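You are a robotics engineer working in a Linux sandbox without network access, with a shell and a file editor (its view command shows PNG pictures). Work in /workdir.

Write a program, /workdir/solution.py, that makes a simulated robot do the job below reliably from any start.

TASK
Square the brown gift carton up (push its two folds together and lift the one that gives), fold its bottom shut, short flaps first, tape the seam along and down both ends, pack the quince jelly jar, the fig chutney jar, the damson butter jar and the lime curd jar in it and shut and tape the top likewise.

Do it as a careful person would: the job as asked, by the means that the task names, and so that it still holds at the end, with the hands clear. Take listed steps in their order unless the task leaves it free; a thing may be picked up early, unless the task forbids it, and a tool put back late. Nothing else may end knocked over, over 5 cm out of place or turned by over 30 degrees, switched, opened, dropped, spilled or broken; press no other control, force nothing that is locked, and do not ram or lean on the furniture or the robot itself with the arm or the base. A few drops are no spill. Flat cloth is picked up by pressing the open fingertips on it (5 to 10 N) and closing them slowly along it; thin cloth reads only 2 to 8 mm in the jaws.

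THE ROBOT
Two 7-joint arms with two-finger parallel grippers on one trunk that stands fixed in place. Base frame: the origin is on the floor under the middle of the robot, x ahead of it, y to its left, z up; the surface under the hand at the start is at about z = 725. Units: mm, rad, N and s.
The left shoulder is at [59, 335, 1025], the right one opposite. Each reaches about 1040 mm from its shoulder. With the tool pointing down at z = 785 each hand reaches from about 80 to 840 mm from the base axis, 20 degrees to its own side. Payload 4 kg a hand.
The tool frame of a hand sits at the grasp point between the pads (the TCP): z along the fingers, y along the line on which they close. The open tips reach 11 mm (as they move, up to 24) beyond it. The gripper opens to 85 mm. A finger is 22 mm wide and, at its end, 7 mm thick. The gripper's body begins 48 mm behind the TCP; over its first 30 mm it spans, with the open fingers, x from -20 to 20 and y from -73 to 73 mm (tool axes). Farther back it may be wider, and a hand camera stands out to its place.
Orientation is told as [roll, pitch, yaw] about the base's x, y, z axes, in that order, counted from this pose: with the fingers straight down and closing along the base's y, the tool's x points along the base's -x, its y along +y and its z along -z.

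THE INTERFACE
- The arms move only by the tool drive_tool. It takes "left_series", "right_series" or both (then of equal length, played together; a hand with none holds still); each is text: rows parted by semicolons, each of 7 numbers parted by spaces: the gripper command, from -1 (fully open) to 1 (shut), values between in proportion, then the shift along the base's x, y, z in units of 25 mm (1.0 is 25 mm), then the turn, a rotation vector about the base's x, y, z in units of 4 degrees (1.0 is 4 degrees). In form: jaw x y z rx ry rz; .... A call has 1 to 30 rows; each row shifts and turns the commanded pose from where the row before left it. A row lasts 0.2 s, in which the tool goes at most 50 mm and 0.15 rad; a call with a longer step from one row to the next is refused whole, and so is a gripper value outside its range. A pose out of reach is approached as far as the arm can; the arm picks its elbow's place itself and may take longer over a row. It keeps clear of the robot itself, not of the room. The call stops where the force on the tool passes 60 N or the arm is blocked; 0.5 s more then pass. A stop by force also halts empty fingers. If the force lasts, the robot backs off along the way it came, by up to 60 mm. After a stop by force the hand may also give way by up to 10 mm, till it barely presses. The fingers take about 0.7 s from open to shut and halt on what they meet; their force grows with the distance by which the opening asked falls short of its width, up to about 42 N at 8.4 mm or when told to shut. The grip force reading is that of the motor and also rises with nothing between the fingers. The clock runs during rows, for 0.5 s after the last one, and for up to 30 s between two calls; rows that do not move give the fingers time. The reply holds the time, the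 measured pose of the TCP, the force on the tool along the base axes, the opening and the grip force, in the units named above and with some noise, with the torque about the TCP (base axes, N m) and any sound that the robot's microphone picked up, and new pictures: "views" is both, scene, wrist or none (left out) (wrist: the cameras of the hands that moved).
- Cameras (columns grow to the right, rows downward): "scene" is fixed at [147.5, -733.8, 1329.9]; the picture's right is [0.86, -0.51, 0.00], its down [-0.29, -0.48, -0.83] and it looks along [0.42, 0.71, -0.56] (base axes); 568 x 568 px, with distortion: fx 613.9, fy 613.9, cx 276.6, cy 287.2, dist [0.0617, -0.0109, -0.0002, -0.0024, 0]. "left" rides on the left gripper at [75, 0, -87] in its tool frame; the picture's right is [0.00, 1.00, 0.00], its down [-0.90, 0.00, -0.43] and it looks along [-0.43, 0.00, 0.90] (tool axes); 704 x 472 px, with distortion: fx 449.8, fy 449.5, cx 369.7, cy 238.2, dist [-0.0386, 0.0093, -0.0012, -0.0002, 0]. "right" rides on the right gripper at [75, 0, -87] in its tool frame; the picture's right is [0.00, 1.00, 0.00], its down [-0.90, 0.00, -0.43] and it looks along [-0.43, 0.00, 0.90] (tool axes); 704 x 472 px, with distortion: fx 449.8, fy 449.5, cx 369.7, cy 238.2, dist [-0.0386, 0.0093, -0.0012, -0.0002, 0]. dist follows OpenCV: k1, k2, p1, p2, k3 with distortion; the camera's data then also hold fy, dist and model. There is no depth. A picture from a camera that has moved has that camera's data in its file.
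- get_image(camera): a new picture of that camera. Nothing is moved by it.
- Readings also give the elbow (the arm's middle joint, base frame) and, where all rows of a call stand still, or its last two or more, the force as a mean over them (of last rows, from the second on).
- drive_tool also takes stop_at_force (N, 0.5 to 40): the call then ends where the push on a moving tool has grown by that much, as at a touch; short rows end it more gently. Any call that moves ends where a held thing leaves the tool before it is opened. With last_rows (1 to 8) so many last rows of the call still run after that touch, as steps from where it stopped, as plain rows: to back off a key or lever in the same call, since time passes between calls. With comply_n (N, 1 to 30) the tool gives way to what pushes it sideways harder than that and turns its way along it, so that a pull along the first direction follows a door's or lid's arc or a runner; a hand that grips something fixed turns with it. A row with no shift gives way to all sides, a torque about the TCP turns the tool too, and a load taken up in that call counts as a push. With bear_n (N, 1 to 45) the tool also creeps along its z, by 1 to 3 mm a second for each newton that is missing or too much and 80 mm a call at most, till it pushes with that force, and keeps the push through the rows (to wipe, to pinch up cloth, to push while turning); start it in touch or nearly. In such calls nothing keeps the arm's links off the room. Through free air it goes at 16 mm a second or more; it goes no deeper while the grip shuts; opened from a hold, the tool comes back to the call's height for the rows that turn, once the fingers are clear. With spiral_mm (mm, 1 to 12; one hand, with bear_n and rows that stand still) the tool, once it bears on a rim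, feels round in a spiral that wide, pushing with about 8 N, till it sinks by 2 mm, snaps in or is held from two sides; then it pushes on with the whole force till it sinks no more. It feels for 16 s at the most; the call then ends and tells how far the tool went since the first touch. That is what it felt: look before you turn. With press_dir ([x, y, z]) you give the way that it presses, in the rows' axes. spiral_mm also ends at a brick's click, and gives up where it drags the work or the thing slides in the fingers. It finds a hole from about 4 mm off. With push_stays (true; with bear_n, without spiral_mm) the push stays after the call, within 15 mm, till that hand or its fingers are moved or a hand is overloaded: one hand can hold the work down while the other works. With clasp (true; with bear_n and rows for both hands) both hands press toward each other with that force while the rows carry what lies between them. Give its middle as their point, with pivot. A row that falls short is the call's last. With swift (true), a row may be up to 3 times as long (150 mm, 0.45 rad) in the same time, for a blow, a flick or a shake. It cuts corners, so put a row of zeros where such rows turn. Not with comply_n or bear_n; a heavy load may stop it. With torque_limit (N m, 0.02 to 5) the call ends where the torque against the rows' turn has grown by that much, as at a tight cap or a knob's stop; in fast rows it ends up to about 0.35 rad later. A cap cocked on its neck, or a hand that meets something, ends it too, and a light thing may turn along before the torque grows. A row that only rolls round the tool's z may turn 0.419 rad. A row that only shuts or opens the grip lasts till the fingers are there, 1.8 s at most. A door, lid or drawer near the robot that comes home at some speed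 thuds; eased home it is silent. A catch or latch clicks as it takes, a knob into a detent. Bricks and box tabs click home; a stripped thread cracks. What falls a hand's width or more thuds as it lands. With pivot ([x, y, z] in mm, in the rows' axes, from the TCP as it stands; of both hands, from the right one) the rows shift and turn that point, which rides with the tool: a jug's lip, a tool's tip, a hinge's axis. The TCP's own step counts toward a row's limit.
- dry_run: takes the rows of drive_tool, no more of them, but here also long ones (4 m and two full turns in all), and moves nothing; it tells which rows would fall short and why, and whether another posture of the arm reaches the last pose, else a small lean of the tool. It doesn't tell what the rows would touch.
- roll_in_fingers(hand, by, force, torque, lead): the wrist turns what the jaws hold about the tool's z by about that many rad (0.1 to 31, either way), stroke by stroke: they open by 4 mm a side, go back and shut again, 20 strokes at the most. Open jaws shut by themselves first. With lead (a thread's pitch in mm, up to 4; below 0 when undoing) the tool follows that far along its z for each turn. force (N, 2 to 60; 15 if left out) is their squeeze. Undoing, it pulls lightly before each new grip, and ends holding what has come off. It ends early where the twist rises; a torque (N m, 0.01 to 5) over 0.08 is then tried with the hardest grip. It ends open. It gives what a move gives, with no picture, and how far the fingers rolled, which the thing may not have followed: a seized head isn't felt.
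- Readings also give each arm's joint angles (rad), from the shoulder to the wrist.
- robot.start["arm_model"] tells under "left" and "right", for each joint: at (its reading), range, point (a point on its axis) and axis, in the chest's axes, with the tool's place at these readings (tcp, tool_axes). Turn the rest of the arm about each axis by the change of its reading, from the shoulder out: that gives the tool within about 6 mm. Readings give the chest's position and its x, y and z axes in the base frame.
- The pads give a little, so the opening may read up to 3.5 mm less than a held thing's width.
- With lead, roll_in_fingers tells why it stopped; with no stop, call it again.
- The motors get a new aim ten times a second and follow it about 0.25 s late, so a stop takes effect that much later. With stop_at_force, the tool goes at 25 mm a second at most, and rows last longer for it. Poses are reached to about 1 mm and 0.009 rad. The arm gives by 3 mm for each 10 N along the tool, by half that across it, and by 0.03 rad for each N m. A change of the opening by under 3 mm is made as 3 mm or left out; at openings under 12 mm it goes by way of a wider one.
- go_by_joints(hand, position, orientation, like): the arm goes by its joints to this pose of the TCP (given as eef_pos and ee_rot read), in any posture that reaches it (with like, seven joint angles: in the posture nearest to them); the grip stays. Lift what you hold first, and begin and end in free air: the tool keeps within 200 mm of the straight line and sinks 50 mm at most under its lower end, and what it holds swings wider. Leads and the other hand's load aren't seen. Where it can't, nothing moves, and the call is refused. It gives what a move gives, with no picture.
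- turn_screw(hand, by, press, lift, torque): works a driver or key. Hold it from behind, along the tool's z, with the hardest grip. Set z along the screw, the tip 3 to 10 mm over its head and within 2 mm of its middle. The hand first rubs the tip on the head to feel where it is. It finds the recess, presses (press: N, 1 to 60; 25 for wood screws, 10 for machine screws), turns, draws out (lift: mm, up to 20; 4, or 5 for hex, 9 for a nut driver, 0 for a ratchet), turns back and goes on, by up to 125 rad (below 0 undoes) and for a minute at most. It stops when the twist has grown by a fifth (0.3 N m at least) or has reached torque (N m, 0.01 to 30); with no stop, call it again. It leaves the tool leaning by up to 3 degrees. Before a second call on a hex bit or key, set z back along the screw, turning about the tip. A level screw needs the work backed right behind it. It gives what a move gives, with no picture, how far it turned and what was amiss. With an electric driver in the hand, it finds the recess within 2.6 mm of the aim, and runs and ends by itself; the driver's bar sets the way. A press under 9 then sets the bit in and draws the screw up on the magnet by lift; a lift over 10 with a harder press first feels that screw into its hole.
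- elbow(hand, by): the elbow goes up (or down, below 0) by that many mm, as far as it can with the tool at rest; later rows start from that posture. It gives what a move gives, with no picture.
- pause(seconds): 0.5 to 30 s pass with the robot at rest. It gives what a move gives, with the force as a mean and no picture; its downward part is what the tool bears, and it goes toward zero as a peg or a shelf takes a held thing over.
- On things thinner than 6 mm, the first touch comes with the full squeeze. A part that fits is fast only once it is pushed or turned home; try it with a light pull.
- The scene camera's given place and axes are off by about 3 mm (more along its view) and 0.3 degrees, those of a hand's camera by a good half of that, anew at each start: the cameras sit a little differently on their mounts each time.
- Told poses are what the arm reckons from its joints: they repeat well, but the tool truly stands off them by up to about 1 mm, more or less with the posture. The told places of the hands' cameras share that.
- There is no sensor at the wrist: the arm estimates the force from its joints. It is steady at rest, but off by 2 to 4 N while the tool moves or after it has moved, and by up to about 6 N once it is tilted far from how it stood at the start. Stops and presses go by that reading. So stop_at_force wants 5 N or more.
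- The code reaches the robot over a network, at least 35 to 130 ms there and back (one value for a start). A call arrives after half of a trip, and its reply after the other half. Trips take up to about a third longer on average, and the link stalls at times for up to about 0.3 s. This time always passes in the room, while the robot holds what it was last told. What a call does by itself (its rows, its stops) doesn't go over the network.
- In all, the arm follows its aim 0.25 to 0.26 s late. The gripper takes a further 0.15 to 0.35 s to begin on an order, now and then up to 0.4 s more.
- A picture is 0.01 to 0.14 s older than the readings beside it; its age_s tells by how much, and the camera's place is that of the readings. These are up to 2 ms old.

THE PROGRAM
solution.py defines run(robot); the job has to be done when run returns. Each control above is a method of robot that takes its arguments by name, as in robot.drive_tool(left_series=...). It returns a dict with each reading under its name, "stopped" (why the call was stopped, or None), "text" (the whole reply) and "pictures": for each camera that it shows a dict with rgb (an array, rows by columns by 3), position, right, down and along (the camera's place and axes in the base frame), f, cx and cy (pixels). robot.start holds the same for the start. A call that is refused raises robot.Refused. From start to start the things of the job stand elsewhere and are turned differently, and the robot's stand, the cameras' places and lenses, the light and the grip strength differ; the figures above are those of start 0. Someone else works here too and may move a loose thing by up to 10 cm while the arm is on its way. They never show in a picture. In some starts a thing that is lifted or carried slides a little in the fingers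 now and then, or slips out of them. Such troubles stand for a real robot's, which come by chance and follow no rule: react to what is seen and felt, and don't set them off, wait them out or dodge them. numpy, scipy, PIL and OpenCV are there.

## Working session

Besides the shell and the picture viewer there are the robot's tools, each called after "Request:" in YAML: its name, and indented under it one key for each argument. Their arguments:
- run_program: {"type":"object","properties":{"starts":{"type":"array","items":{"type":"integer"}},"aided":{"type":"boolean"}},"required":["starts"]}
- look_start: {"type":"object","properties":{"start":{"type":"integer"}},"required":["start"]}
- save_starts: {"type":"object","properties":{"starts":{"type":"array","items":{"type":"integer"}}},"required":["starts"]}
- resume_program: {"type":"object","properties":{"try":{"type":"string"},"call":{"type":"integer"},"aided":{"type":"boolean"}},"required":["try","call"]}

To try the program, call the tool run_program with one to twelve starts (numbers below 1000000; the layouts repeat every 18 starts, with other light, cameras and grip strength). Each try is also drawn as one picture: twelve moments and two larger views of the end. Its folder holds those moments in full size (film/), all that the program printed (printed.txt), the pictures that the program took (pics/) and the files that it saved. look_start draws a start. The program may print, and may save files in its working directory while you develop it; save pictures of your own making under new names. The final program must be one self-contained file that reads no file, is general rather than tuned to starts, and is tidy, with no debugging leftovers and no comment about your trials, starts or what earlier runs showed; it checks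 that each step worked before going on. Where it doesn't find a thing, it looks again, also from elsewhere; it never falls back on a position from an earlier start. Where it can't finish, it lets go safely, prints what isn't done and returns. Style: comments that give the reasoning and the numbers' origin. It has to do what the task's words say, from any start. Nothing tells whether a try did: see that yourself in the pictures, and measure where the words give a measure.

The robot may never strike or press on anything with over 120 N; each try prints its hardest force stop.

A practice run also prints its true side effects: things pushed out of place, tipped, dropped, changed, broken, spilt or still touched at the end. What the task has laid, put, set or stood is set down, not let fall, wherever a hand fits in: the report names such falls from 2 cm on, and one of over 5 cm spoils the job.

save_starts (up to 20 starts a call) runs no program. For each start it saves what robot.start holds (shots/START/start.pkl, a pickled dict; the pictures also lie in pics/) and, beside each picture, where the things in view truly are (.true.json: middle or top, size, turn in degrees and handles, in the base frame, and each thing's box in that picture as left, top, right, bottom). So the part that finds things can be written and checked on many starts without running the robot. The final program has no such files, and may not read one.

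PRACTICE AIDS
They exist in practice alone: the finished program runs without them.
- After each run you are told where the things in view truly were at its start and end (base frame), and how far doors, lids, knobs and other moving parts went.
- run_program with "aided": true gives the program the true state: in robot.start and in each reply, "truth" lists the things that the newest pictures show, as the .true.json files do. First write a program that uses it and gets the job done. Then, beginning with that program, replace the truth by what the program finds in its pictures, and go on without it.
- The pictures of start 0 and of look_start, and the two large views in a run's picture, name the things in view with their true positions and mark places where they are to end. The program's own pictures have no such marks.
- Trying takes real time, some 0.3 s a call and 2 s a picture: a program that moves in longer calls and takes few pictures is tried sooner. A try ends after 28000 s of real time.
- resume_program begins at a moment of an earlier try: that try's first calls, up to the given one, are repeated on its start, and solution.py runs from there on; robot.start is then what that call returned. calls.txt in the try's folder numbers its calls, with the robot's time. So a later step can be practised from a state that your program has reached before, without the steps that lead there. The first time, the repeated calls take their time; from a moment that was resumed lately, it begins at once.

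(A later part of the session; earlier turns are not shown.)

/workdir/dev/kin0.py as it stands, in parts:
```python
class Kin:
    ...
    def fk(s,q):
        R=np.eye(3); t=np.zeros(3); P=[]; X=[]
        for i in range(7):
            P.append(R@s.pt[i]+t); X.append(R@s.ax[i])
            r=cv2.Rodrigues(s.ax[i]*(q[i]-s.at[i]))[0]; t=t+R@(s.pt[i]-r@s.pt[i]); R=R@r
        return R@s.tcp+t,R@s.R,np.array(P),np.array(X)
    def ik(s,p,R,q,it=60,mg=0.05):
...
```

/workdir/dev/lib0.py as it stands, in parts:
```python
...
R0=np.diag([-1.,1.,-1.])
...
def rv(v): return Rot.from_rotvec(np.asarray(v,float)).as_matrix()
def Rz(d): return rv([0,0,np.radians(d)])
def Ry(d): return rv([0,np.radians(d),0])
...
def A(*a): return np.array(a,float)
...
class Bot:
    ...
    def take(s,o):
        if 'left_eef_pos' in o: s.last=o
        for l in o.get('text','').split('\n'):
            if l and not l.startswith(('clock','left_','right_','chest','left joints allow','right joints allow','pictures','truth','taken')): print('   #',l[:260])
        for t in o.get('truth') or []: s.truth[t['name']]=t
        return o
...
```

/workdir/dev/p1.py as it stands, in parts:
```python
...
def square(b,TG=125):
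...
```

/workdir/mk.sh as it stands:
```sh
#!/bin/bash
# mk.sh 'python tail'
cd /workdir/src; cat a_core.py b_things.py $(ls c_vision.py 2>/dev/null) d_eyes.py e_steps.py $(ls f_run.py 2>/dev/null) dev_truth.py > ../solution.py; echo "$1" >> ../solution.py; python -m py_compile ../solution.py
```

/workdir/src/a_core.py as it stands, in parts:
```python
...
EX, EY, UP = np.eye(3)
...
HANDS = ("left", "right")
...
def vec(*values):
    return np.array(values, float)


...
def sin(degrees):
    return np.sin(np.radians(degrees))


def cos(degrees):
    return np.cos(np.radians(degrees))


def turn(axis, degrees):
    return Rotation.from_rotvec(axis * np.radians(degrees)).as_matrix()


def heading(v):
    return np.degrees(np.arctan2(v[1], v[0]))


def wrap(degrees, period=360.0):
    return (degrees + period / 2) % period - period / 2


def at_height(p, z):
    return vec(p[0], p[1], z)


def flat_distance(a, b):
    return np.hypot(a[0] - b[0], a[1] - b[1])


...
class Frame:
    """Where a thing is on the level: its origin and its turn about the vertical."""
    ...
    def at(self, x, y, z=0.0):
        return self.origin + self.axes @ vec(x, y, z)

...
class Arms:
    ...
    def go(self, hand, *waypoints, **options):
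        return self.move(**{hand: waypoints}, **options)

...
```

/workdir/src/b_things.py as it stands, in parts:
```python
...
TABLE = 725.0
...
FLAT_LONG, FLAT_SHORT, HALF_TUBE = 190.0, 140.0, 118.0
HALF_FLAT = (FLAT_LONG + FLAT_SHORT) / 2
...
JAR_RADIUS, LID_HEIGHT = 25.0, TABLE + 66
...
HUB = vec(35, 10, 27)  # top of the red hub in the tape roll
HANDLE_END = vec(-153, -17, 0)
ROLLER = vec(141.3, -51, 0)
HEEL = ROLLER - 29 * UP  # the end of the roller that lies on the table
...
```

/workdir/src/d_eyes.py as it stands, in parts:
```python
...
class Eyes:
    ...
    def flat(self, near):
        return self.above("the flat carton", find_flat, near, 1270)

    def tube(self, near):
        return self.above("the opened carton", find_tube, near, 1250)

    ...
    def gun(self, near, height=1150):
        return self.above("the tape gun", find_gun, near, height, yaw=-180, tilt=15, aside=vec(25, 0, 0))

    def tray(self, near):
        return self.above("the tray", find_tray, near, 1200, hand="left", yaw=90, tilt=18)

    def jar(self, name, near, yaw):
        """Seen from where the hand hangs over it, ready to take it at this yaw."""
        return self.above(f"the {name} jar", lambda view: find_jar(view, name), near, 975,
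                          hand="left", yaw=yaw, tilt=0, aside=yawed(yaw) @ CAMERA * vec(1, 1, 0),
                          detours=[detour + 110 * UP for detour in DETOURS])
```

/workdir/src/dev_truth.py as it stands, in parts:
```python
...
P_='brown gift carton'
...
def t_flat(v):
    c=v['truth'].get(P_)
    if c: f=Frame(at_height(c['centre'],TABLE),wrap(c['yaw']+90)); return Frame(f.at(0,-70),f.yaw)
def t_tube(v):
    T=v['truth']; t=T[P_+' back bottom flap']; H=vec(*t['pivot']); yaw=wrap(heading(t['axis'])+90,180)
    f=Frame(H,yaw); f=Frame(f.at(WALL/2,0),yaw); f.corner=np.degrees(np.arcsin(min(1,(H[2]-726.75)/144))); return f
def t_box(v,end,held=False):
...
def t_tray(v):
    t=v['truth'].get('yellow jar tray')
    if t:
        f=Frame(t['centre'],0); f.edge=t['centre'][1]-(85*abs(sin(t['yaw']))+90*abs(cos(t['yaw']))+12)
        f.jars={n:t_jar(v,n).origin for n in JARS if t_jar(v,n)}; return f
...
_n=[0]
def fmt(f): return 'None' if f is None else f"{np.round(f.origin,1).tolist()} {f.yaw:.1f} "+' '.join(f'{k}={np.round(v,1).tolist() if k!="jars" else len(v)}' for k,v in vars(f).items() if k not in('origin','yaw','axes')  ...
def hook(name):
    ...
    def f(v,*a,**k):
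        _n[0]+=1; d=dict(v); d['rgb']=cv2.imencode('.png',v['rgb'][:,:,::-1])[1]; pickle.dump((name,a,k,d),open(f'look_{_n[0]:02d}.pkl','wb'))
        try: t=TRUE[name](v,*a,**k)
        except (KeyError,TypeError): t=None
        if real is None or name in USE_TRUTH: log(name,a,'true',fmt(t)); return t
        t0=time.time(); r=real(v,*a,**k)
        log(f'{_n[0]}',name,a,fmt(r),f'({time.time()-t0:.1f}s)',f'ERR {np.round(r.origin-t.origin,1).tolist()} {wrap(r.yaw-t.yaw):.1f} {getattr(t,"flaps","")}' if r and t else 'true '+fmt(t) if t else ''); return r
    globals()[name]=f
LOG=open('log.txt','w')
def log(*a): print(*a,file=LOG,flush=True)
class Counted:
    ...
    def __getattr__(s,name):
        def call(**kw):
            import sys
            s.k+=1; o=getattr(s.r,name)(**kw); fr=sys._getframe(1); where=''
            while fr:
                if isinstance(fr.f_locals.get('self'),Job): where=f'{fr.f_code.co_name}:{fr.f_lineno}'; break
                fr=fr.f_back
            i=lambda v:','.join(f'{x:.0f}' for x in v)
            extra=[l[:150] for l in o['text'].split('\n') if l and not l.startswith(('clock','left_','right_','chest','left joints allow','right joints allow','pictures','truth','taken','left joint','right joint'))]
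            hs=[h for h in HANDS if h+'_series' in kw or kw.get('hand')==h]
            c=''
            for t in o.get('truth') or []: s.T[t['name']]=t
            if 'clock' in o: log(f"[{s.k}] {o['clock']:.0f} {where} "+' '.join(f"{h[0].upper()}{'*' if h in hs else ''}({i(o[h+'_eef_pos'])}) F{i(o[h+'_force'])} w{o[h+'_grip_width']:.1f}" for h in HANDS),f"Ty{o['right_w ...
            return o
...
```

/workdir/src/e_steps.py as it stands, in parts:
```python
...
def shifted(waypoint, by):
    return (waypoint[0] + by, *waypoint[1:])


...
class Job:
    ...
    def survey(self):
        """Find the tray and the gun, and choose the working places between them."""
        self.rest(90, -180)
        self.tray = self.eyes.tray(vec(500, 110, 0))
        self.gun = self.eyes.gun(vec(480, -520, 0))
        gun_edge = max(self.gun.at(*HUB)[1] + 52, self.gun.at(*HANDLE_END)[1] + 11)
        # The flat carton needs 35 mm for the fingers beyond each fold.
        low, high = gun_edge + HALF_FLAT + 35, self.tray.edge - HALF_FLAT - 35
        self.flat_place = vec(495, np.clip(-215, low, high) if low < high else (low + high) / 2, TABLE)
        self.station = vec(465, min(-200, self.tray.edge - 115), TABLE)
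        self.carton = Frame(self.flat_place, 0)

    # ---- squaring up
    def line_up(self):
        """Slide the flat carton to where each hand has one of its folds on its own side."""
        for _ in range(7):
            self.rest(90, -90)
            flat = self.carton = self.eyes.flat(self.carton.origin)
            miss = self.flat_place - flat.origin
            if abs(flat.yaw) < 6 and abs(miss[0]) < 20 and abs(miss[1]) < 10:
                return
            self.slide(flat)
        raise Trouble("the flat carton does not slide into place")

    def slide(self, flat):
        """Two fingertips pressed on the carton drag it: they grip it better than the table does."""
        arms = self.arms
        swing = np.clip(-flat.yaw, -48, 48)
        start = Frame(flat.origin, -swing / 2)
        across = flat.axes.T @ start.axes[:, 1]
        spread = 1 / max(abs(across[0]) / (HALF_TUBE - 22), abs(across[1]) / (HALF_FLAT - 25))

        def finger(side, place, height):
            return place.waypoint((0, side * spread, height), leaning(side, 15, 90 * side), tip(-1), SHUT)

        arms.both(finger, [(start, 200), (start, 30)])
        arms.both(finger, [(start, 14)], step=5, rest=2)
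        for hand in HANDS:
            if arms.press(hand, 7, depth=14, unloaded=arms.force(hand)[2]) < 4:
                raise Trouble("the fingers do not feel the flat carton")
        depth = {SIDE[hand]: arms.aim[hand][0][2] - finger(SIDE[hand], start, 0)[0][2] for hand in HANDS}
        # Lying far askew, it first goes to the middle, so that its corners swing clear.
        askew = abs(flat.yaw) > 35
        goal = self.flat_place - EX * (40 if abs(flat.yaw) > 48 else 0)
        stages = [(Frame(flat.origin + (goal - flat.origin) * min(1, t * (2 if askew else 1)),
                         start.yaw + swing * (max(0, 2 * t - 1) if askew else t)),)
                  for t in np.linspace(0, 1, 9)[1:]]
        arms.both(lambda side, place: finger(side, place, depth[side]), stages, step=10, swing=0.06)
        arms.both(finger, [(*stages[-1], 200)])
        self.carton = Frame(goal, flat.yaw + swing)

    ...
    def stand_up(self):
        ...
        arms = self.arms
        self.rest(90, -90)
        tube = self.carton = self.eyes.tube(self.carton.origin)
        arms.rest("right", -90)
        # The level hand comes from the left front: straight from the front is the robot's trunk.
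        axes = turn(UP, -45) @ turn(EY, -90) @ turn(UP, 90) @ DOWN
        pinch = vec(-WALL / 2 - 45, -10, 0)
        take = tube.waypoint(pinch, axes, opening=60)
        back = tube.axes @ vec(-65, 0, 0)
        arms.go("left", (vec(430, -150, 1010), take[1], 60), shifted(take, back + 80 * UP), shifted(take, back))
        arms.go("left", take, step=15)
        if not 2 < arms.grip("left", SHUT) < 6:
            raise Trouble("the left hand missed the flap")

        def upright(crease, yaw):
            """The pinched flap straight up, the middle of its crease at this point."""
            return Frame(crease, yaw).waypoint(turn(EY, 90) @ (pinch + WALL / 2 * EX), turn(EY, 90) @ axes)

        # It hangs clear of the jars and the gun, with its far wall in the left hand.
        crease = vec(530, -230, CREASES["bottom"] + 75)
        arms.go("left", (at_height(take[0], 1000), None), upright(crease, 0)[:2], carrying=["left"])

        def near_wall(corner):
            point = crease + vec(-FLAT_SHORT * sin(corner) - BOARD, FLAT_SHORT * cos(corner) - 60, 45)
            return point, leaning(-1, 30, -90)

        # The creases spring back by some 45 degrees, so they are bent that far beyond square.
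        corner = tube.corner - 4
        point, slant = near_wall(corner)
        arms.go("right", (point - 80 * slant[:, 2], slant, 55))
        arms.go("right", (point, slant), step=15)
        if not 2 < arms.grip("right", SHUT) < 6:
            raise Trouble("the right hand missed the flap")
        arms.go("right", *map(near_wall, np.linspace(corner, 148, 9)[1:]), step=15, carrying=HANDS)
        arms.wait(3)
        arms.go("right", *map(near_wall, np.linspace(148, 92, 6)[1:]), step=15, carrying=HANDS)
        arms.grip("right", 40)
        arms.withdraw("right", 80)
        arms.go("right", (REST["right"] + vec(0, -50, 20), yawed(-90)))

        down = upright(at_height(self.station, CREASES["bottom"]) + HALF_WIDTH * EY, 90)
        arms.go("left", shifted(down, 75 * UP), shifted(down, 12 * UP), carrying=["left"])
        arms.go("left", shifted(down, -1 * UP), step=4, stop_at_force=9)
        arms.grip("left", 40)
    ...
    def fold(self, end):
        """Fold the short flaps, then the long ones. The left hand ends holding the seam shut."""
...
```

```bash
cd /workdir; sed -n '/line_up/,$p' runs/047_start15/log.txt | cut -c1-190; echo; sed -n '/push_folds/,$p' runs/047_start1/log.txt | cut -c1-260
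```

```text
== line_up [] 8
[9] 25 rest:419 L(544,57,1094) F1,1,1 w85.1 R*(480,-429,1080) F-0,2,2 w85.1 Ty0.08
[10] 30 rest:419 L(544,57,1094) F4,0,2 w85.1 R*(479,-430,1080) F1,0,0 w85.1 Ty0.16
[11] 32 rest:420 L*(450,150,1080) F1,1,1 w85.1 R(480,-430,1080) F1,-1,1 w85.1 Ty0.19
[12] 34 rest:420 L*(450,150,1080) F-0,-1,0 w85.1 R(479,-430,1080) F-0,-0,0 w85.1 Ty0.0
[13] 35 line_up:440 L(450,150,1080) F-0,-0,1 w85.1 R*(495,-331,1160) F0,1,1 w85.1 Ty0.06
find_flat () true [442.8, -299.0, 725.0] -1.0 
[14] 36 line_up:440 L(450,150,1080) F1,-1,3 w85.1 R*(443,-330,1160) F0,-0,-2 w85.1 Ty-0.05
find_flat () true [442.8, -299.0, 725.0] -1.0 
[15] 40 slide:458 L*(443,-164,781) F2,0,1 w0.0 R*(443,-434,780) F1,1,-1 w0.0 Ty0.08
[16] 42 slide:459 L*(443,-163,765) F1,1,-0 w0.0 R*(442,-435,765) F0,1,1 w0.0 Ty-0.07
[17] 43 slide:461 L*(444,-163,763) F2,-0,0 w0.0 R(442,-435,765) F0,1,1 w0.0 Ty-0.08
[18] 44 slide:461 L*(444,-164,763) F1,1,0 w0.0 R(442,-435,765) F0,1,1 w0.0 Ty-0.08
[19] 45 slide:461 L*(444,-163,760) F1,0,0 w0.0 R(442,-435,765) F0,1,1 w0.0 Ty-0.08
[20] 46 slide:461 L*(444,-163,759) F0,1,1 w0.0 R(442,-435,765) F0,1,1 w0.0 Ty-0.08
[21] 46 slide:461 L*(444,-164,759) F0,0,2 w0.0 R(442,-435,765) F0,1,1 w0.0 Ty-0.08
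[22] 48 slide:461 L*(444,-164,759) F-0,2,6 w0.0 R(442,-435,765) F0,1,1 w0.0 Ty-0.06
[23] 48 slide:461 L*(444,-164,759) F-1,2,8 w0.0 R(442,-435,765) F0,1,1 w0.0 Ty-0.07
[24] 50 slide:461 L(444,-164,759) F-1,2,8 w0.0 R*(442,-435,763) F-2,1,0 w0.0 Ty-0.43
[25] 50 slide:461 L(444,-164,759) F-1,2,8 w0.0 R*(443,-435,763) F-1,-0,2 w0.0 Ty-0.44
[26] 52 slide:461 L(444,-164,759) F-1,2,8 w0.0 R*(442,-435,763) F-2,0,5 w0.0 Ty-0.42
[27] 52 slide:461 L(444,-164,759) F-0,2,7 w0.0 R*(442,-435,763) F-3,0,10 w0.0 Ty-0.41
[28] 55 slide:470 L*(493,-165,759) F-1,2,7 w0.0 R*(496,-436,762) F-3,-1,10 w0.0 Ty-0.1
[29] 57 slide:471 L*(494,-164,951) F1,0,0 w0.0 R*(496,-435,951) F-0,1,1 w0.0 Ty-0.1
[30] 59 rest:419 L(494,-164,951) F1,2,1 w0.0 R*(481,-430,1080) F0,1,-1 w0.0 Ty-0.13
[31] 60 rest:419 L(494,-164,951) F1,1,0 w0.0 R*(480,-430,1080) F-2,1,-1 w0.0 Ty-0.39
[32] 63 rest:420 L*(449,151,1080) F1,1,3 w0.0 R(480,-430,1080) F-1,-1,-2 w0.0 Ty-0.21
[33] 65 rest:420 L*(450,150,1080) F0,-1,3 w0.0 R(480,-430,1080) F0,-0,-1 w0.0 Ty-0.04
[34] 67 line_up:440 L(450,150,1080) F1,-1,3 w0.0 R*(495,-330,1160) F1,1,-2 w85.1 Ty-0.07
find_flat () true [493.0, -300.0, 725.0] 0.0 
== push_folds [] 34
[35] 70 push_folds:488 L*(493,-115,777) F0,2,3 w0.0 R*(494,-485,776) F2,3,0 w0.0 Ty0.2
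[36] 71 push_folds:489 L*(493,-114,759) F0,1,2 w0.0 R*(494,-485,760) F-2,1,2 w0.0 Ty-0.37
[37] 73 push_folds:490 L*(493,-114,750) F-1,1,5 w0.0 R*(494,-485,754) F-1,1,13 w0.0 Ty0.16
TROUBLE a finger came down on something beside the fold

== push_folds [] 36
[37] 74 push_folds:488 L*(500,-41,778) F1,-2,-2 w0.0 R*(499,-411,778) F-0,0,2 w0.0 Ty-0.02
[38] 75 push_folds:489 L*(500,-40,760) F1,-1,2 w0.0 R*(499,-411,759) F-1,2,0 w0.0 Ty-0.02
[39] 77 push_folds:490 L*(500,-40,750) F2,-1,2 w0.0 R*(499,-411,750) F-1,0,5 w0.0 Ty0.16
[40] 78 push_folds:498 L*(500,-44,751) F2,-1,-2 w0.0 R*(499,-407,753) F-0,-0,-2 w0.0 Ty0.02
[41] 80 push_folds:504 L*(501,-48,751) F0,6,2 w0.0 R*(499,-404,753) F-0,-6,0 w0.0 Ty-0.01
[42] 82 push_folds:507 L*(501,-48,770) F1,8,-1 w0.0 R*(500,-403,752) F-0,-6,0 w0.0 Ty-0.02
[43] 84 push_folds:507 L*(502,-48,769) F0,14,-1 w0.0 R*(499,-402,753) F-0,-12,-0 w0.0 Ty-0.05
[44] 86 push_folds:507 L*(503,-49,780) F1,20,-1 w0.0 R*(499,-403,760) F-1,-19,-2 w0.0 Ty-0.08
[45] 88 push_folds:507 L*(504,-51,794) F1,22,3 w0.0 R*(499,-400,770) F0,-20,1 w0.0 Ty0.26
[46] 89 push_folds:521 L*(503,-56,812) F2,10,2 w0.0 R*(500,-396,802) F-0,-9,2 w0.0 Ty0.15
[47] 91 push_folds:523 L*(500,-64,835) F1,4,0 w0.0 R*(499,-385,825) F1,-1,0 w0.0 Ty0.15
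[48] 93 push_folds:523 L*(499,-77,860) F2,1,-1 w0.0 R*(498,-357,858) F-0,0,0 w0.0 Ty-0.04
[49] 95 push_folds:523 L*(500,-89,875) F3,-0,0 w0.0 R*(500,-332,871) F0,2,0 w0.0 Ty0.17
[50] 97 push_folds:523 L*(500,-96,880) F2,0,-0 w0.0 R*(499,-306,877) F1,2,1 w0.0 Ty0.1
[51] 100 push_folds:523 L*(499,-54,823) F3,-1,-2 w0.0 R*(500,-311,878) F1,0,1 w0.0 Ty0.13
[52] 102 push_folds:523 L*(500,-40,772) F3,-2,-0 w0.0 R*(499,-315,880) F-2,2,1 w0.0 Ty0.0
[53] 104 push_folds:523 L*(500,-39,753) F3,0,2 w0.0 R*(499,-344,868) F0,1,1 w0.0 Ty0.22
[54] 106 push_folds:523 L*(500,-33,753) F2,-0,-1 w0.0 R*(499,-374,848) F2,2,1 w0.0 Ty0.3
[55] 108 push_folds:526 L*(500,7,973) F3,-2,0 w0.0 R*(498,-414,1069) F1,0,1 w0.0 Ty0.12
== stand_up [] 55
[56] 109 rest:419 L(500,8,972) F2,-2,1 w0.0 R*(480,-429,1080) F-1,1,0 w0.0 Ty0.0
[57] 110 rest:419 L(500,8,973) F3,-1,1 w0.0 R*(480,-430,1080) F-1,2,-0 w0.0 Ty0.0
[58] 112 rest:420 L*(450,151,1080) F2,-0,0 w0.0 R(480,-430,1080) F0,2,0 w0.0 Ty0.12
[59] 114 rest:420 L*(450,150,1080) F1,-1,-2 w0.0 R(480,-430,1080) F-0,2,0 w0.0 Ty0.06
[60] 116 stand_up:533 L(450,150,1080) F0,-1,-2 w0.0 R*(499,-256,1139) F-0,0,0 w85.3 Ty-0.21
find_tube () true [500.0, -214.0, 857.0] 0.0 corner=64.8
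[61] 118 stand_up:534 L(450,150,1080) F0,-1,-2 w0.0 R*(480,-430,1079) F2,2,1 w85.3 Ty0.21
[62] 120 stand_up:534 L(450,150,1080) F0,0,-2 w0.0 R*(480,-430,1080) F1,0,-1 w85.3 Ty0.12
[63] 126 stand_up:540 L*(343,-225,858) F4,-4,-1 w60.5 R(480,-430,1080) F1,2,-1 w85.3 Ty0.19
[64] 129 stand_up:541 L*(407,-224,856) F4,-2,2 w60.5 R(480,-430,1080) F1,2,-1 w85.3 Ty0.19
[65] 131 stand_up:542 L*(407,-224,856) F4,-2,2 w3.6 R(480,-430,1080) F1,2,-1 w85.3 Ty0.2
[66] 135 stand_up:551 L*(530,-240,1013) F3,-0,0 w3.6 R(480,-430,1080) F1,3,-0 w85.3 Ty0.15
[67] 136 stand_up:560 L(530,-240,1011) F3,-1,0 w3.6 R*(404,-262,1081) F0,1,1 w55.1 Ty-0.1
[68] 138 stand_up:561 L(530,-240,1012) F3,-1,0 w3.6 R*(404,-222,1012) F-0,1,0 w55.1 Ty0.07
[69] 141 stand_up:562 L(533,-240,1012) F5,-1,0 w3.6 R*(402,-221,1012) F-3,2,0 w3.6 Ty0.11
[70] 144 stand_up:564 L(532,-248,1012) F8,-20,-4 w6.1 R*(447,-396,1012) F-8,24,5 w4.7 Ty-0.03
[71] 148 stand_up:565 L(532,-249,1012) F8,-20,-4 w6.1 R(446,-397,1012) F-8,24,5 w4.7 Ty-0.02
[72] 151 stand_up:566 L(529,-240,1012) F-0,-2,-1 w3.6 R*(386,-295,1012) F2,1,1 w3.6 Ty-0.13
[73] 153 stand_up:567 L(530,-240,1012) F2,-2,-2 w3.6 R*(386,-295,1012) F2,1,1 w40.0 Ty0.27
[74] 154 stand_up:568 L(530,-240,1012) F2,-2,-2 w3.6 R*(386,-335,1082) F0,2,2 w40.0 Ty-0.07
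[75] 155 stand_up:569 L(530,-240,1012) F4,-0,-2 w3.6 R*(480,-480,1100) F-1,1,0 w40.0 Ty0.0
[76] 162 stand_up:572 L*(480,-140,1012) F1,-1,-0 w3.6 R(480,-480,1100) F1,0,1 w40.0 Ty0.12 left hand out of reach, approached as far as the arm can: row 11 (row 11: joint 7 at its end (1 is at the shoulder); short by 3.0 mm and 0.035 rad)
TROUBLE the left hand did not get to its aim
```

View /workdir/runs/047_start15/film.png

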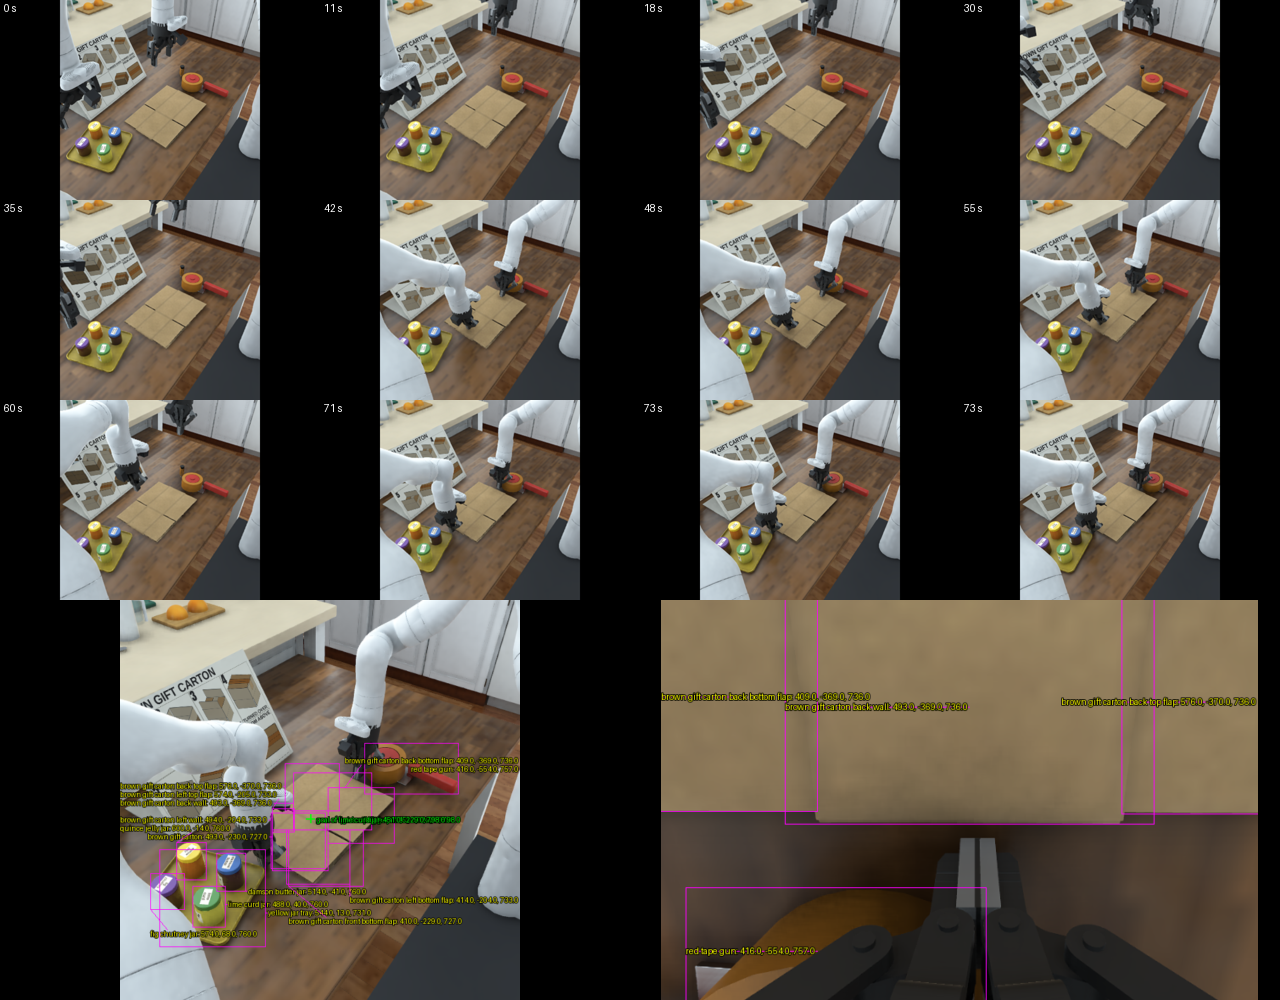

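```bash
cd /workdir/dev; cat kin0.py; cat > t11.py <<'EOF'
exec(open('kin1.py').read())
Q0={'left':A(-0.17, 0.42, -0.92, 1.39, 0.33, 1.49, 2.40),'right':A(-0.97, 0.57, -1.29, 1.38, 0.55, 1.58, 2.87)}
def rest(h,yaw):
    q=Q0[h].copy(); q[6]-=np.radians(abs(yaw)); return q
def trace(h,q,W):
    for w in W:
        k=K[h]; p,R,_,_=k.fk(q); p1=p if w[0] is None else w[0]; R1=R if w[1] is None else w[1]
        dr=Rot.from_matrix(R1@R.T).as_rotvec(); n=int(max(1,np.linalg.norm(p1-p)/10,np.linalg.norm(dr)/0.04)); m=[]; bad=0
        for i in range(1,n+1):
            q,ok=k.ik(p+(p1-p)*i/n,rv(dr*i/n)@R,q,mg=0); m.append(abs(q[5])); bad+=not ok
        print('  ',np.round(np.degrees(q)).astype(int),'min|q6|',round(np.degrees(min(m))),'BAD' if bad else '',np.round(k.fk(q)[2][3]))
    return q
if __name__=='__main__':
    ax=Rz(-45)@Ry(-90)@Rz(90)@R0
    for tx,ty in((500,-214),(545,-290),(480,-160)):
        p=A(tx-93,ty-10,857); print(tx,ty)
        trace('left',rest('left',90),[(A(430,-150,1010),ax),(p+A(-65,0,80),ax),(p+A(-65,0,0),ax),(p,ax),(A(p[0],p[1],1000),ax),(A(530,-240,1012),Ry(90)@ax),(A(475,-128,1012),Rz(90)@Ry(90)@ax),(A(475,-128,937),None)])
EOF
python t11.py
```

```text
class Kin:
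    def __init__(s,start,h):
        m=start['arm_model'][h]; C=np.array(start['chest axes']).T; c=np.array(start['chest position'])
        s.at=np.array(m['at']); s.lo,s.hi=np.array(m['range']).T
        s.pt=np.array(m['point'])@C.T+c; s.ax=np.array(m['axis'])@C.T; s.ax/=np.linalg.norm(s.ax,axis=1)[:,None]
        s.tcp=C@np.array(m['tcp'])+c; s.R=Rot.from_matrix(C@np.array(m['tool_axes']).T).as_matrix()
    def fk(s,q):
        R=np.eye(3); t=np.zeros(3); P=[]; X=[]
        for i in range(7):
            P.append(R@s.pt[i]+t); X.append(R@s.ax[i])
            r=cv2.Rodrigues(s.ax[i]*(q[i]-s.at[i]))[0]; t=t+R@(s.pt[i]-r@s.pt[i]); R=R@r
        return R@s.tcp+t,R@s.R,np.array(P),np.array(X)
    def ik(s,p,R,q,it=60,mg=0.05):
        q=np.array(q,float)
        for _ in range(it):
            pp,RR,P,X=s.fk(q); e=np.r_[(p-pp)/300,cv2.Rodrigues(R@RR.T)[0].ravel()]
            if np.linalg.norm(e)<1e-3: return q,True
            J=np.vstack([np.cross(X,pp-P).T/300,X.T])
            d=J.T@np.linalg.solve(J@J.T+1e-3*np.eye(6),e)
            f=~(((q>=s.hi-mg)&(d>0))|((q<=s.lo+mg)&(d<0)))
            if not f.all(): J=J*f; d=J.T@np.linalg.solve(J@J.T+1e-3*np.eye(6),e)
            q=np.clip(q+d*min(1,0.4/max(1e-9,np.abs(d).max())),s.lo+mg,s.hi-mg)
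        return q,False
500 -214
   [ 36  51 -32 133 168  95 -66] min|q6| 18  [ 325.  144. 1293.]
   [ 54  66 -35 124 158 108 -63] min|q6| 96  [ 291.   26. 1201.]
   [ 56  77 -30 119 163 113 -66] min|q6| 109  [ 295.   -6. 1120.]
   [ 49  75 -25 116 169 104 -68] min|q6| 104  [ 328.   26. 1137.]
   [ 46  54 -33 123 161  91 -63] min|q6| 91  [ 300.   94. 1277.]
   [ 42  43  10  65 125 -55 -99] min|q6| 0  [ 280.  142. 1330.]
   [ 102   95  133   92   90  -90 -175] min|q6| 19 BAD [-15. -82. 983.]
   [  98   98  130   98   85  -86 -168] min|q6| 86  [ 19. -84. 962.]
545 -290
   [ 36  51 -32 133 168  95 -66] min|q6| 18  [ 325.  144. 1293.]
   [ 53  66 -33 108 160  92 -58] min|q6| 92  [ 296.   30. 1202.]
   [ 55  76 -30 104 165  96 -62] min|q6| 93  [ 301.    2. 1129.]
   [ 49  75 -27 100 170  88 -63] min|q6| 88  [ 331.   28. 1135.]
   [ 46  57 -32 106 162  78 -58] min|q6| 78  [ 307.   82. 1258.]
   [ 45  44  17  66 120 -57 -97] min|q6| 2  [ 271.  128. 1328.]
   [ 102   95  133   92   90  -90 -175] min|q6| 20 BAD [-15. -82. 983.]
   [  98   98  130   98   85  -86 -168] min|q6| 86  [ 19. -84. 962.]
480 -160
   [ 36  51 -32 133 168  95 -66] min|q6| 18  [ 325.  144. 1293.]
   [ 58  66 -31 134 154 117 -72] min|q6| 97  [ 270.   11. 1201.]
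   [ 68  75 -15 129 150 117 -89] min|q6| 117  [ 215.  -45. 1136.]
   [ 62  73  -8 126 159 110 -89] min|q6| 110  [ 253.  -22. 1151.]
   [ 60  47 -11 134 157  94 -83] min|q6| 94  [ 217.   64. 1310.]
   [  26   46  -23   65  155  -45 -114] min|q6| 2  [ 331.  205. 1321.]
   [ 102   95  133   92   90  -90 -175] min|q6| 14 BAD [-15. -82. 983.]
   [  98   98  130   98   85  -86 -168] min|q6| 86  [ 19. -84. 962.]
```

```bash
cd /workdir/dev; cat > t12.py <<'EOF'
__name__='x'; exec(open('t11.py').read())
ax=Rz(-45)@Ry(-90)@Rz(90)@R0
for sw in (0,25):
  for tx,ty in((500,-214),(548,-300),(475,-160)):
    p=A(tx-93,ty-10,857); print(sw,tx,ty); q=rest('left',90)
    if sw: q=iks('left',A(450,150,1080),Rz(90)@R0,45); print(q)
    trace('left',q,[(A(530,-150,1030),Ry(90)@ax),(A(p[0]-30,p[1],1000),ax),(p+A(-65,0,0),ax),(p,ax),(A(p[0],p[1],1000),ax),(A(530,-240,1012),Ry(90)@ax),(A(475,-128,1012),Rz(90)@Ry(90)@ax),(A(475,-128,937),None)])
EOF
python t12.py
```

```text
0 500 -214
   [  0  49 -60  75  10  43  48] min|q6| 43  [ 374.  336. 1305.]
   [ 89  49  22 126 -29 -76  80] min|q6| 1  [  71.   13. 1301.]
   [ 91  71  15 120 -40 -89  72] min|q6| 77  [  56.  -69. 1157.]
   [ 84  72  20 117 -31 -87  70] min|q6| 87  [ 104.  -68. 1153.]
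   [ 87  49  25 124 -25 -74  77] min|q6| 74  [  84.   10. 1296.]
   [ 16  52 -49  64   5  43  48] min|q6| 0  [ 377.  248. 1289.]
   [100  41  57  88   5  40 -62] min|q6| 13  [  21.   52. 1338.]
   [ 99  48  55  94   3  30 -65] min|q6| 30  [  21.   18. 1305.]
0 548 -300
   [  0  49 -60  75  10  43  48] min|q6| 43  [ 374.  336. 1305.]
   [ 96  57  38 108 -28 -56  72] min|q6| 1  [  32.  -23. 1253.]
   [ 97  75  32 104 -40 -66  69] min|q6| 57  [  15.  -75. 1129.]
   [ 90  76  34 100 -33 -65  66] min|q6| 65  [  66.  -80. 1121.]
   [ 92  58  39 106 -24 -56  69] min|q6| 56  [  51.  -28. 1246.]
   [ 16  52 -49  64   6  43  47] min|q6| 1  [ 379.  249. 1287.]
   [ 99  41  56  88   7  40 -63] min|q6| 13  [  24.   54. 1340.]
   [ 98  47  55  94   4  30 -66] min|q6| 30  [  23.   20. 1307.]
0 475 -160
   [  0  49 -60  75  10  43  48] min|q6| 43  [ 374.  336. 1305.]
   [ 83  47  11 137 -30 -88  82] min|q6| 1  [ 100.   25. 1312.]
   [  87   73    6  129  -41 -104   71] min|q6| 90  [  88.  -72. 1147.]
   [  80   73   12  127  -31 -101   70] min|q6| 101  [ 136.  -65. 1149.]
   [ 82  47  16 135 -25 -86  79] min|q6| 86  [ 111.   24. 1309.]
   [ 16  52 -49  64   5  43  48] min|q6| 2  [ 377.  247. 1289.]
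   [100  41  57  88   5  40 -62] min|q6| 13  [  21.   52. 1338.]
   [ 99  48  55  94   3  30 -65] min|q6| 30  [  21.   18. 1305.]
25 500 -214
[-0.32  0.6  -1.35  1.39  0.58  1.6   0.6 ]
   [ -3  58 -78  75  35  48  31] min|q6| 48  [ 413.  361. 1251.]
   [106  57  47 127 -26 -65  60] min|q6| 2  [ -31.  -13. 1251.]
   [108  78  36 121 -43 -73  55] min|q6| 66  [ -58.  -66. 1106.]
   [ 99  80  40 118 -35 -75  51] min|q6| 74  [  -1.  -80. 1097.]
   [103  58  49 125 -22 -65  56] min|q6| 65  [ -12.  -23. 1242.]
   [ 11  59 -68  64  31  46  32] min|q6| 0  [ 414.  271. 1245.]
   [ 79  33  20  87  41  47 -89] min|q6| 16  [ 107.  107. 1378.]
   [ 81  39  23  93  44  38 -98] min|q6| 38  [ 107.   68. 1351.]
25 548 -300
[-0.32  0.6  -1.35  1.39  0.58  1.6   0.6 ]
   [ -3  58 -78  75  35  48  31] min|q6| 48  [ 413.  361. 1251.]
   [108  69  62 108 -22 -47  47] min|q6| 3  [ -54.  -48. 1171.]
   [111  87  56 104 -41 -50  47] min|q6| 47  [ -84.  -65. 1038.]
   [103  88  57 100 -34 -52  44] min|q6| 50  [ -24.  -83. 1034.]
   [104  70  63 106 -19 -47  44] min|q6| 47  [ -29.  -57. 1165.]
   [ 11  60 -69  64  32  46  31] min|q6| 1  [ 415.  271. 1242.]
   [ 78  32  18  87  42  48 -90] min|q6| 16  [ 112.  109. 1379.]
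   [ 80  39  21  93  46  39 -99] min|q6| 39  [ 112.   71. 1352.]
25 475 -160
[-0.32  0.6  -1.35  1.39  0.58  1.6   0.6 ]
   [ -3  58 -78  75  35  48  31] min|q6| 48  [ 413.  361. 1251.]
   [101  52  35 137 -29 -79  65] min|q6| 2  [   4.    2. 1283.]
   [103  77  24 130 -46 -89  56] min|q6| 80  [ -25.  -71. 1120.]
   [ 95  78  30 128 -36 -89  53] min|q6| 89  [  32.  -81. 1112.]
   [ 98  53  40 136 -23 -78  61] min|q6| 78  [  18.   -7. 1273.]
   [ 11  59 -68  64  31  46  32] min|q6| 2  [ 413.  271. 1245.]
   [ 80  33  21  87  40  47 -88] min|q6| 16  [ 105.  106. 1378.]
   [ 82  39  24  93  44  38 -97] min|q6| 38  [ 104.   67. 1350.]
```

```bash
cd /workdir/dev; cat > t12.py <<'EOF'
__name__='x'; exec(open('t11.py').read())
ax=Rz(-45)@Ry(-90)@Rz(90)@R0
for psi,via,via2 in ((35,A(470,-200,1030),A(520,-220,1020)),(45,A(480,-170,1030),A(520,-200,1020))):
  for tx,ty in((500,-214),(548,-300),(485,-160)):
    p=A(tx-93,ty-10,857); print(psi,tx,ty); q=rest('left',90)
    trace('left',q,[(A(470,-120,1030),Rz(psi)@Ry(45)@ax),(p+A(-45,0,140),ax),(p+A(-60,0,0),ax),(p,ax),(A(p[0],p[1],1000),ax),(via,Rz(psi)@Ry(45)@ax),(via2,Rz(psi)@Ry(90)@ax),(A(530,-240,1012),Ry(90)@ax),(A(475,-128,1012),Rz(90)@Ry(90)@ax),(A(475,-128,937),None)])
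EOF
python t12.py
```

```text
35 500 -214
   [ 46  27 -28 111 100  51 -69] min|q6| 37  [ 196.  198. 1401.]
   [ 65  49 -15 126 151  90 -77] min|q6| 53  [ 198.   46. 1302.]
   [ 69  72 -12 119 152 105 -85] min|q6| 91  [ 211.  -39. 1158.]
   [ 63  71  -8 117 159  99 -86] min|q6| 99  [ 245.  -21. 1166.]
   [ 62  48 -10 123 157  85 -80] min|q6| 85  [ 213.   58. 1307.]
   [ 55  34 -24  96  94  54 -61] min|q6| 54  [ 201.  141. 1374.]
   [ 21  40 -47  85  57  27 -37] min|q6| 27  [ 310.  241. 1351.]
   [ 10  65 -80  64  46  50  24] min|q6| 28  [ 434.  278. 1211.]
   [  57   33  -16   86   62   60 -101] min|q6| 23  [ 190.  142. 1378.]
   [  58   39  -13   92   68   54 -113] min|q6| 54  [ 201.  110. 1354.]
35 548 -300
   [ 46  27 -28 111 100  51 -69] min|q6| 37  [ 196.  198. 1401.]
   [ 63  52 -14 107 153  76 -70] min|q6| 53  [ 215.   36. 1283.]
   [ 66  71 -12 102 156  88 -77] min|q6| 77  [ 227.  -31. 1162.]
   [ 61  71  -9  98 161  83 -78] min|q6| 83  [ 258.  -15. 1161.]
   [ 60  52 -11 104 157  71 -73] min|q6| 71  [ 232.   46. 1283.]
   [ 53  35 -26  96  94  55 -61] min|q6| 55  [ 206.  143. 1372.]
   [ 21  40 -48  85  58  28 -38] min|q6| 28  [ 314.  242. 1349.]
   [ 10  65 -80  64  47  51  24] min|q6| 28  [ 435.  278. 1209.]
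   [  55   33  -18   86   63   61 -102] min|q6| 23  [ 196.  144. 1377.]
   [  57   39  -16   92   69   55 -113] min|q6| 55  [ 208.  112. 1353.]
35 485 -160
   [ 46  27 -28 111 100  51 -69] min|q6| 37  [ 196.  198. 1401.]
   [ 65  49 -15 136 150  99 -82] min|q6| 52  [ 197.   46. 1304.]
   [ 69  74 -12 129 150 115 -91] min|q6| 100  [ 211.  -45. 1141.]
   [ 63  72  -6 126 159 109 -91] min|q6| 109  [ 246.  -25. 1154.]
   [ 62  47  -8 134 158  93 -85] min|q6| 93  [ 210.   61. 1312.]
   [ 56  34 -22  96  93  52 -62] min|q6| 52  [ 195.  140. 1375.]
   [ 22  39 -45  85  55  27 -36] min|q6| 27  [ 307.  239. 1353.]
   [ 10  64 -79  64  45  50  25] min|q6| 27  [ 432.  277. 1214.]
   [  58   33  -13   86   60   59 -101] min|q6| 22  [ 183.  140. 1379.]
   [  60   38  -10   92   67   53 -112] min|q6| 53  [ 194.  107. 1356.]
45 500 -214
   [ 51  31 -28 104  91  62 -68] min|q6| 46  [ 201.  167. 1386.]
   [ 66  49 -13 126 150  89 -78] min|q6| 63  [ 191.   44. 1304.]
   [ 70  71 -11 119 151 104 -86] min|q6| 91  [ 203.  -42. 1160.]
   [ 64  70  -6 117 159  98 -87] min|q6| 98  [ 238.  -24. 1167.]
   [ 63  48  -8 123 157  84 -81] min|q6| 84  [ 207.   55. 1308.]
   [ 56  36 -23  94  88  62 -63] min|q6| 62  [ 199.  130. 1368.]
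   [ 27  35 -38  88  63  29 -55] min|q6| 29  [ 276.  226. 1371.]
   [ 10  65 -81  64  47  51  24] min|q6| 27  [ 435.  278. 1208.]
   [  55   34  -19   86   63   62 -102] min|q6| 24  [ 197.  144. 1377.]
   [  57   39  -16   92   70   56 -113] min|q6| 56  [ 209.  113. 1353.]
45 548 -300
   [ 51  31 -28 104  91  62 -68] min|q6| 46  [ 201.  167. 1386.]
   [ 64  52 -13 107 153  75 -72] min|q6| 63  [ 209.   35. 1285.]
   [ 67  71 -11 102 155  88 -78] min|q6| 77  [ 221.  -33. 1163.]
   [ 62  71  -8  98 161  82 -79] min|q6| 82  [ 253.  -18. 1162.]
   [ 61  52 -10 104 157  71 -74] min|q6| 71  [ 227.   44. 1284.]
   [ 55  36 -25  93  89  63 -63] min|q6| 63  [ 204.  132. 1367.]
   [ 26  36 -40  88  64  29 -56] min|q6| 29  [ 280.  228. 1369.]
   [ 10  65 -81  64  48  51  23] min|q6| 28  [ 436.  278. 1206.]
   [  54   34  -21   86   64   63 -103] min|q6| 24  [ 203.  146. 1375.]
   [  55   39  -18   92   71   57 -114] min|q6| 57  [ 216.  115. 1351.]
45 485 -160
   [ 51  31 -28 104  91  62 -68] min|q6| 46  [ 201.  167. 1386.]
   [ 67  48 -13 136 150  98 -84] min|q6| 63  [ 189.   44. 1305.]
   [ 70  74 -11 129 150 114 -92] min|q6| 100  [ 203.  -48. 1142.]
   [ 64  72  -4 126 158 108 -93] min|q6| 108  [ 239.  -28. 1155.]
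   [ 63  47  -6 134 158  92 -86] min|q6| 92  [ 202.   58. 1313.]
   [ 58  35 -21  94  87  61 -63] min|q6| 60  [ 193.  129. 1369.]
   [ 28  35 -36  88  61  28 -54] min|q6| 28  [ 271.  223. 1373.]
   [ 10  65 -80  64  46  50  24] min|q6| 26  [ 434.  278. 1211.]
   [  57   33  -16   86   62   60 -101] min|q6| 23  [ 190.  142. 1378.]
   [  58   39  -13   92   68   54 -113] min|q6| 54  [ 202.  110. 1354.]
```

```bash
cd /workdir; python - <<'EOF'
s=open('src/e_steps.py').read()
def rep(a,b):
    global s
    assert s.count(a)==1,(s.count(a),a); s=s.replace(a,b)
rep('''        gun_edge = max(self.gun.at(*HUB)[1] + 52, self.gun.at(*HANDLE_END)[1] + 11)
        # The flat carton needs 35 mm for the fingers beyond each fold.
        low, high = gun_edge + HALF_FLAT + 35, self.tray.edge - HALF_FLAT - 35
        self.flat_place = vec(495, np.clip(-215, low, high) if low < high else (low + high) / 2, TABLE)
        self.station = vec(465, min(-200, self.tray.edge - 115), TABLE)
        self.carton = Frame(self.flat_place, 0)
''','''        # Within this patch both arms reach the folds, and the left one the lying tube's flap.
        places = [Frame((x, y, TABLE), 0) for x in range(490, 551, 5) for y in range(-310, -159, 3)]
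        self.flat_place = max(places, key=lambda place: min(self.room_for_flat(place), 20)
                              - 0.05 * flat_distance(place.origin, (500, -215))).origin
        self.station = vec(465, min(-200, self.tray.outline[:, 1].min() - 115), TABLE)
        self.carton = Frame(self.flat_place, 0)

    def room_for_flat(self, flat):
        """The least gap between the things around and the flat carton with a hand at each fold."""
        tall = [(*jar[:2], JAR_RADIUS) for jar in self.tray.jars.values()]
        tall += [(*self.gun.at(x, y)[:2], radius) for x, y, radius in GUN_DISCS]
        every = tall + [(x, y, 0) for x, y in self.tray.outline]

        def gap(discs, half_size):
            discs = np.array(discs)
            beyond = np.abs((discs[:, :2] - flat.origin[:2]) @ flat.axes[:2, :2]) - half_size
            return np.min(np.linalg.norm(np.maximum(beyond, 0), axis=1)
                          + np.minimum(beyond.max(axis=1), 0) - discs[:, 2])

        # The carton itself, the fingertips, and the fingers' wider links above them.
        return min(gap(every, (HALF_TUBE, HALF_FLAT)), gap(every, (10, HALF_FLAT + 31)),
                   gap(tall, (47, HALF_FLAT + 44)))
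''')
rep('''            miss = self.flat_place - flat.origin
            if abs(flat.yaw) < 6 and abs(miss[0]) < 20 and abs(miss[1]) < 10:
                return
''','''            miss = flat_distance(self.flat_place, flat.origin)
            if abs(flat.yaw) < 6 and (miss < 5 or miss < 20 and self.room_for_flat(flat) > 5):
                return
''')
rep('''        goal = self.flat_place - EX * (40 if abs(flat.yaw) > 48 else 0)
''','''        goal = vec(455, *self.flat_place[1:]) if abs(flat.yaw) > 48 else self.flat_place
''')
rep('''        back = tube.axes @ vec(-65, 0, 0)
        arms.go("left", (vec(430, -150, 1010), take[1], 60), shifted(take, back + 80 * UP), shifted(take, back))
''','''        back = tube.axes @ vec(-60, 0, 0)
        # Between level and upright the hand swings 35 degrees to the left. The straight way leads
        # through the stretched wrist, from which it may come out wound up to its stop.
        halfway = turn(UP, 35) @ turn(EY, 45) @ axes
        arms.go("left", (vec(470, -120, 1040), halfway, 60), shifted(take, back + 140 * UP), shifted(take, back))
''')
rep('''        arms.go("left", (at_height(take[0], 1000), None), upright(crease, 0)[:2], carrying=["left"])
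''','''        arms.go("left", (at_height(take[0], 1000), None), (vec(470, -210, 1060), halfway),
                upright(crease + 30 * UP, 35), upright(crease, 0), carrying=["left"])
''')
rep("np.linspace(corner, 148, 9)","np.linspace(corner, 140, 9)")
rep("np.linspace(148, 92, 6)","np.linspace(140, 92, 6)")
rep("# The creases spring back by some 45 degrees, so they are bent that far beyond square.","# The creases spring back by some 50 degrees, so they are bent that far beyond square.")
open('src/e_steps.py','w').write(s)
s=open('src/b_things.py').read()
rep('''HANDLE_END = vec(-153, -17, 0)
''','''GUN_DISCS = ((35, 10, 52), (110, -15, 25), (141, -51, 18), (-35, -10, 25), (-90, -17, 15), (-142, -17, 15))
''')
rep('''GUN_DISCS =''','''# Discs (x, y, radius) that cover its outline.
GUN_DISCS =''')
open('src/b_things.py','w').write(s)
s=open('src/dev_truth.py').read()
rep('''    if c: f=Frame(at_height(c['centre'],TABLE),wrap(c['yaw']+90)); return Frame(f.at(0,-70),f.yaw)
''','''    if c: f=Frame(at_height(c['centre'],TABLE),wrap(c['yaw']+90)); return Frame(f.at(0,-70),f.yaw)
    c=v['truth'].get(P_+' left wall')
    if c: f=Frame(at_height(c['pivot'],TABLE),wrap(heading(c['axis'])+180)); return Frame(f.at(0,-25),f.yaw)
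''')
rep('''f.edge=t['centre'][1]-(85*abs(sin(t['yaw']))+90*abs(cos(t['yaw']))+12)''','''g=Frame(t['centre'],t['yaw']); f.outline=np.array([g.at(*np.clip((170*cos(a),170*sin(a)),(-95,-100),(95,100))*(0.95 if a%90==45 else 1))[:2] for a in range(0,360,3)])''')
rep('''if k not in('origin','yaw','axes')''','''if k not in('origin','yaw','axes','outline')''')
rep('''f"Ty{o['right_wrist_torque'][1]}",*extra)''','''f"Ty{o['right_wrist_torque'][1]}",*extra); print(s.k,where,*[i(np.degrees(o[h+'_joint angles'])) for h in HANDS],file=JL,flush=True) if 'clock' in o else 0''')
rep("LOG=open('log.txt','w')","LOG=open('log.txt','w'); JL=open('joints.txt','w')")
open('src/dev_truth.py','w').write(s)
EOF
./mk.sh 'def run(robot): dev_run(robot,ALL)'; echo ok
```

```text
ok
```

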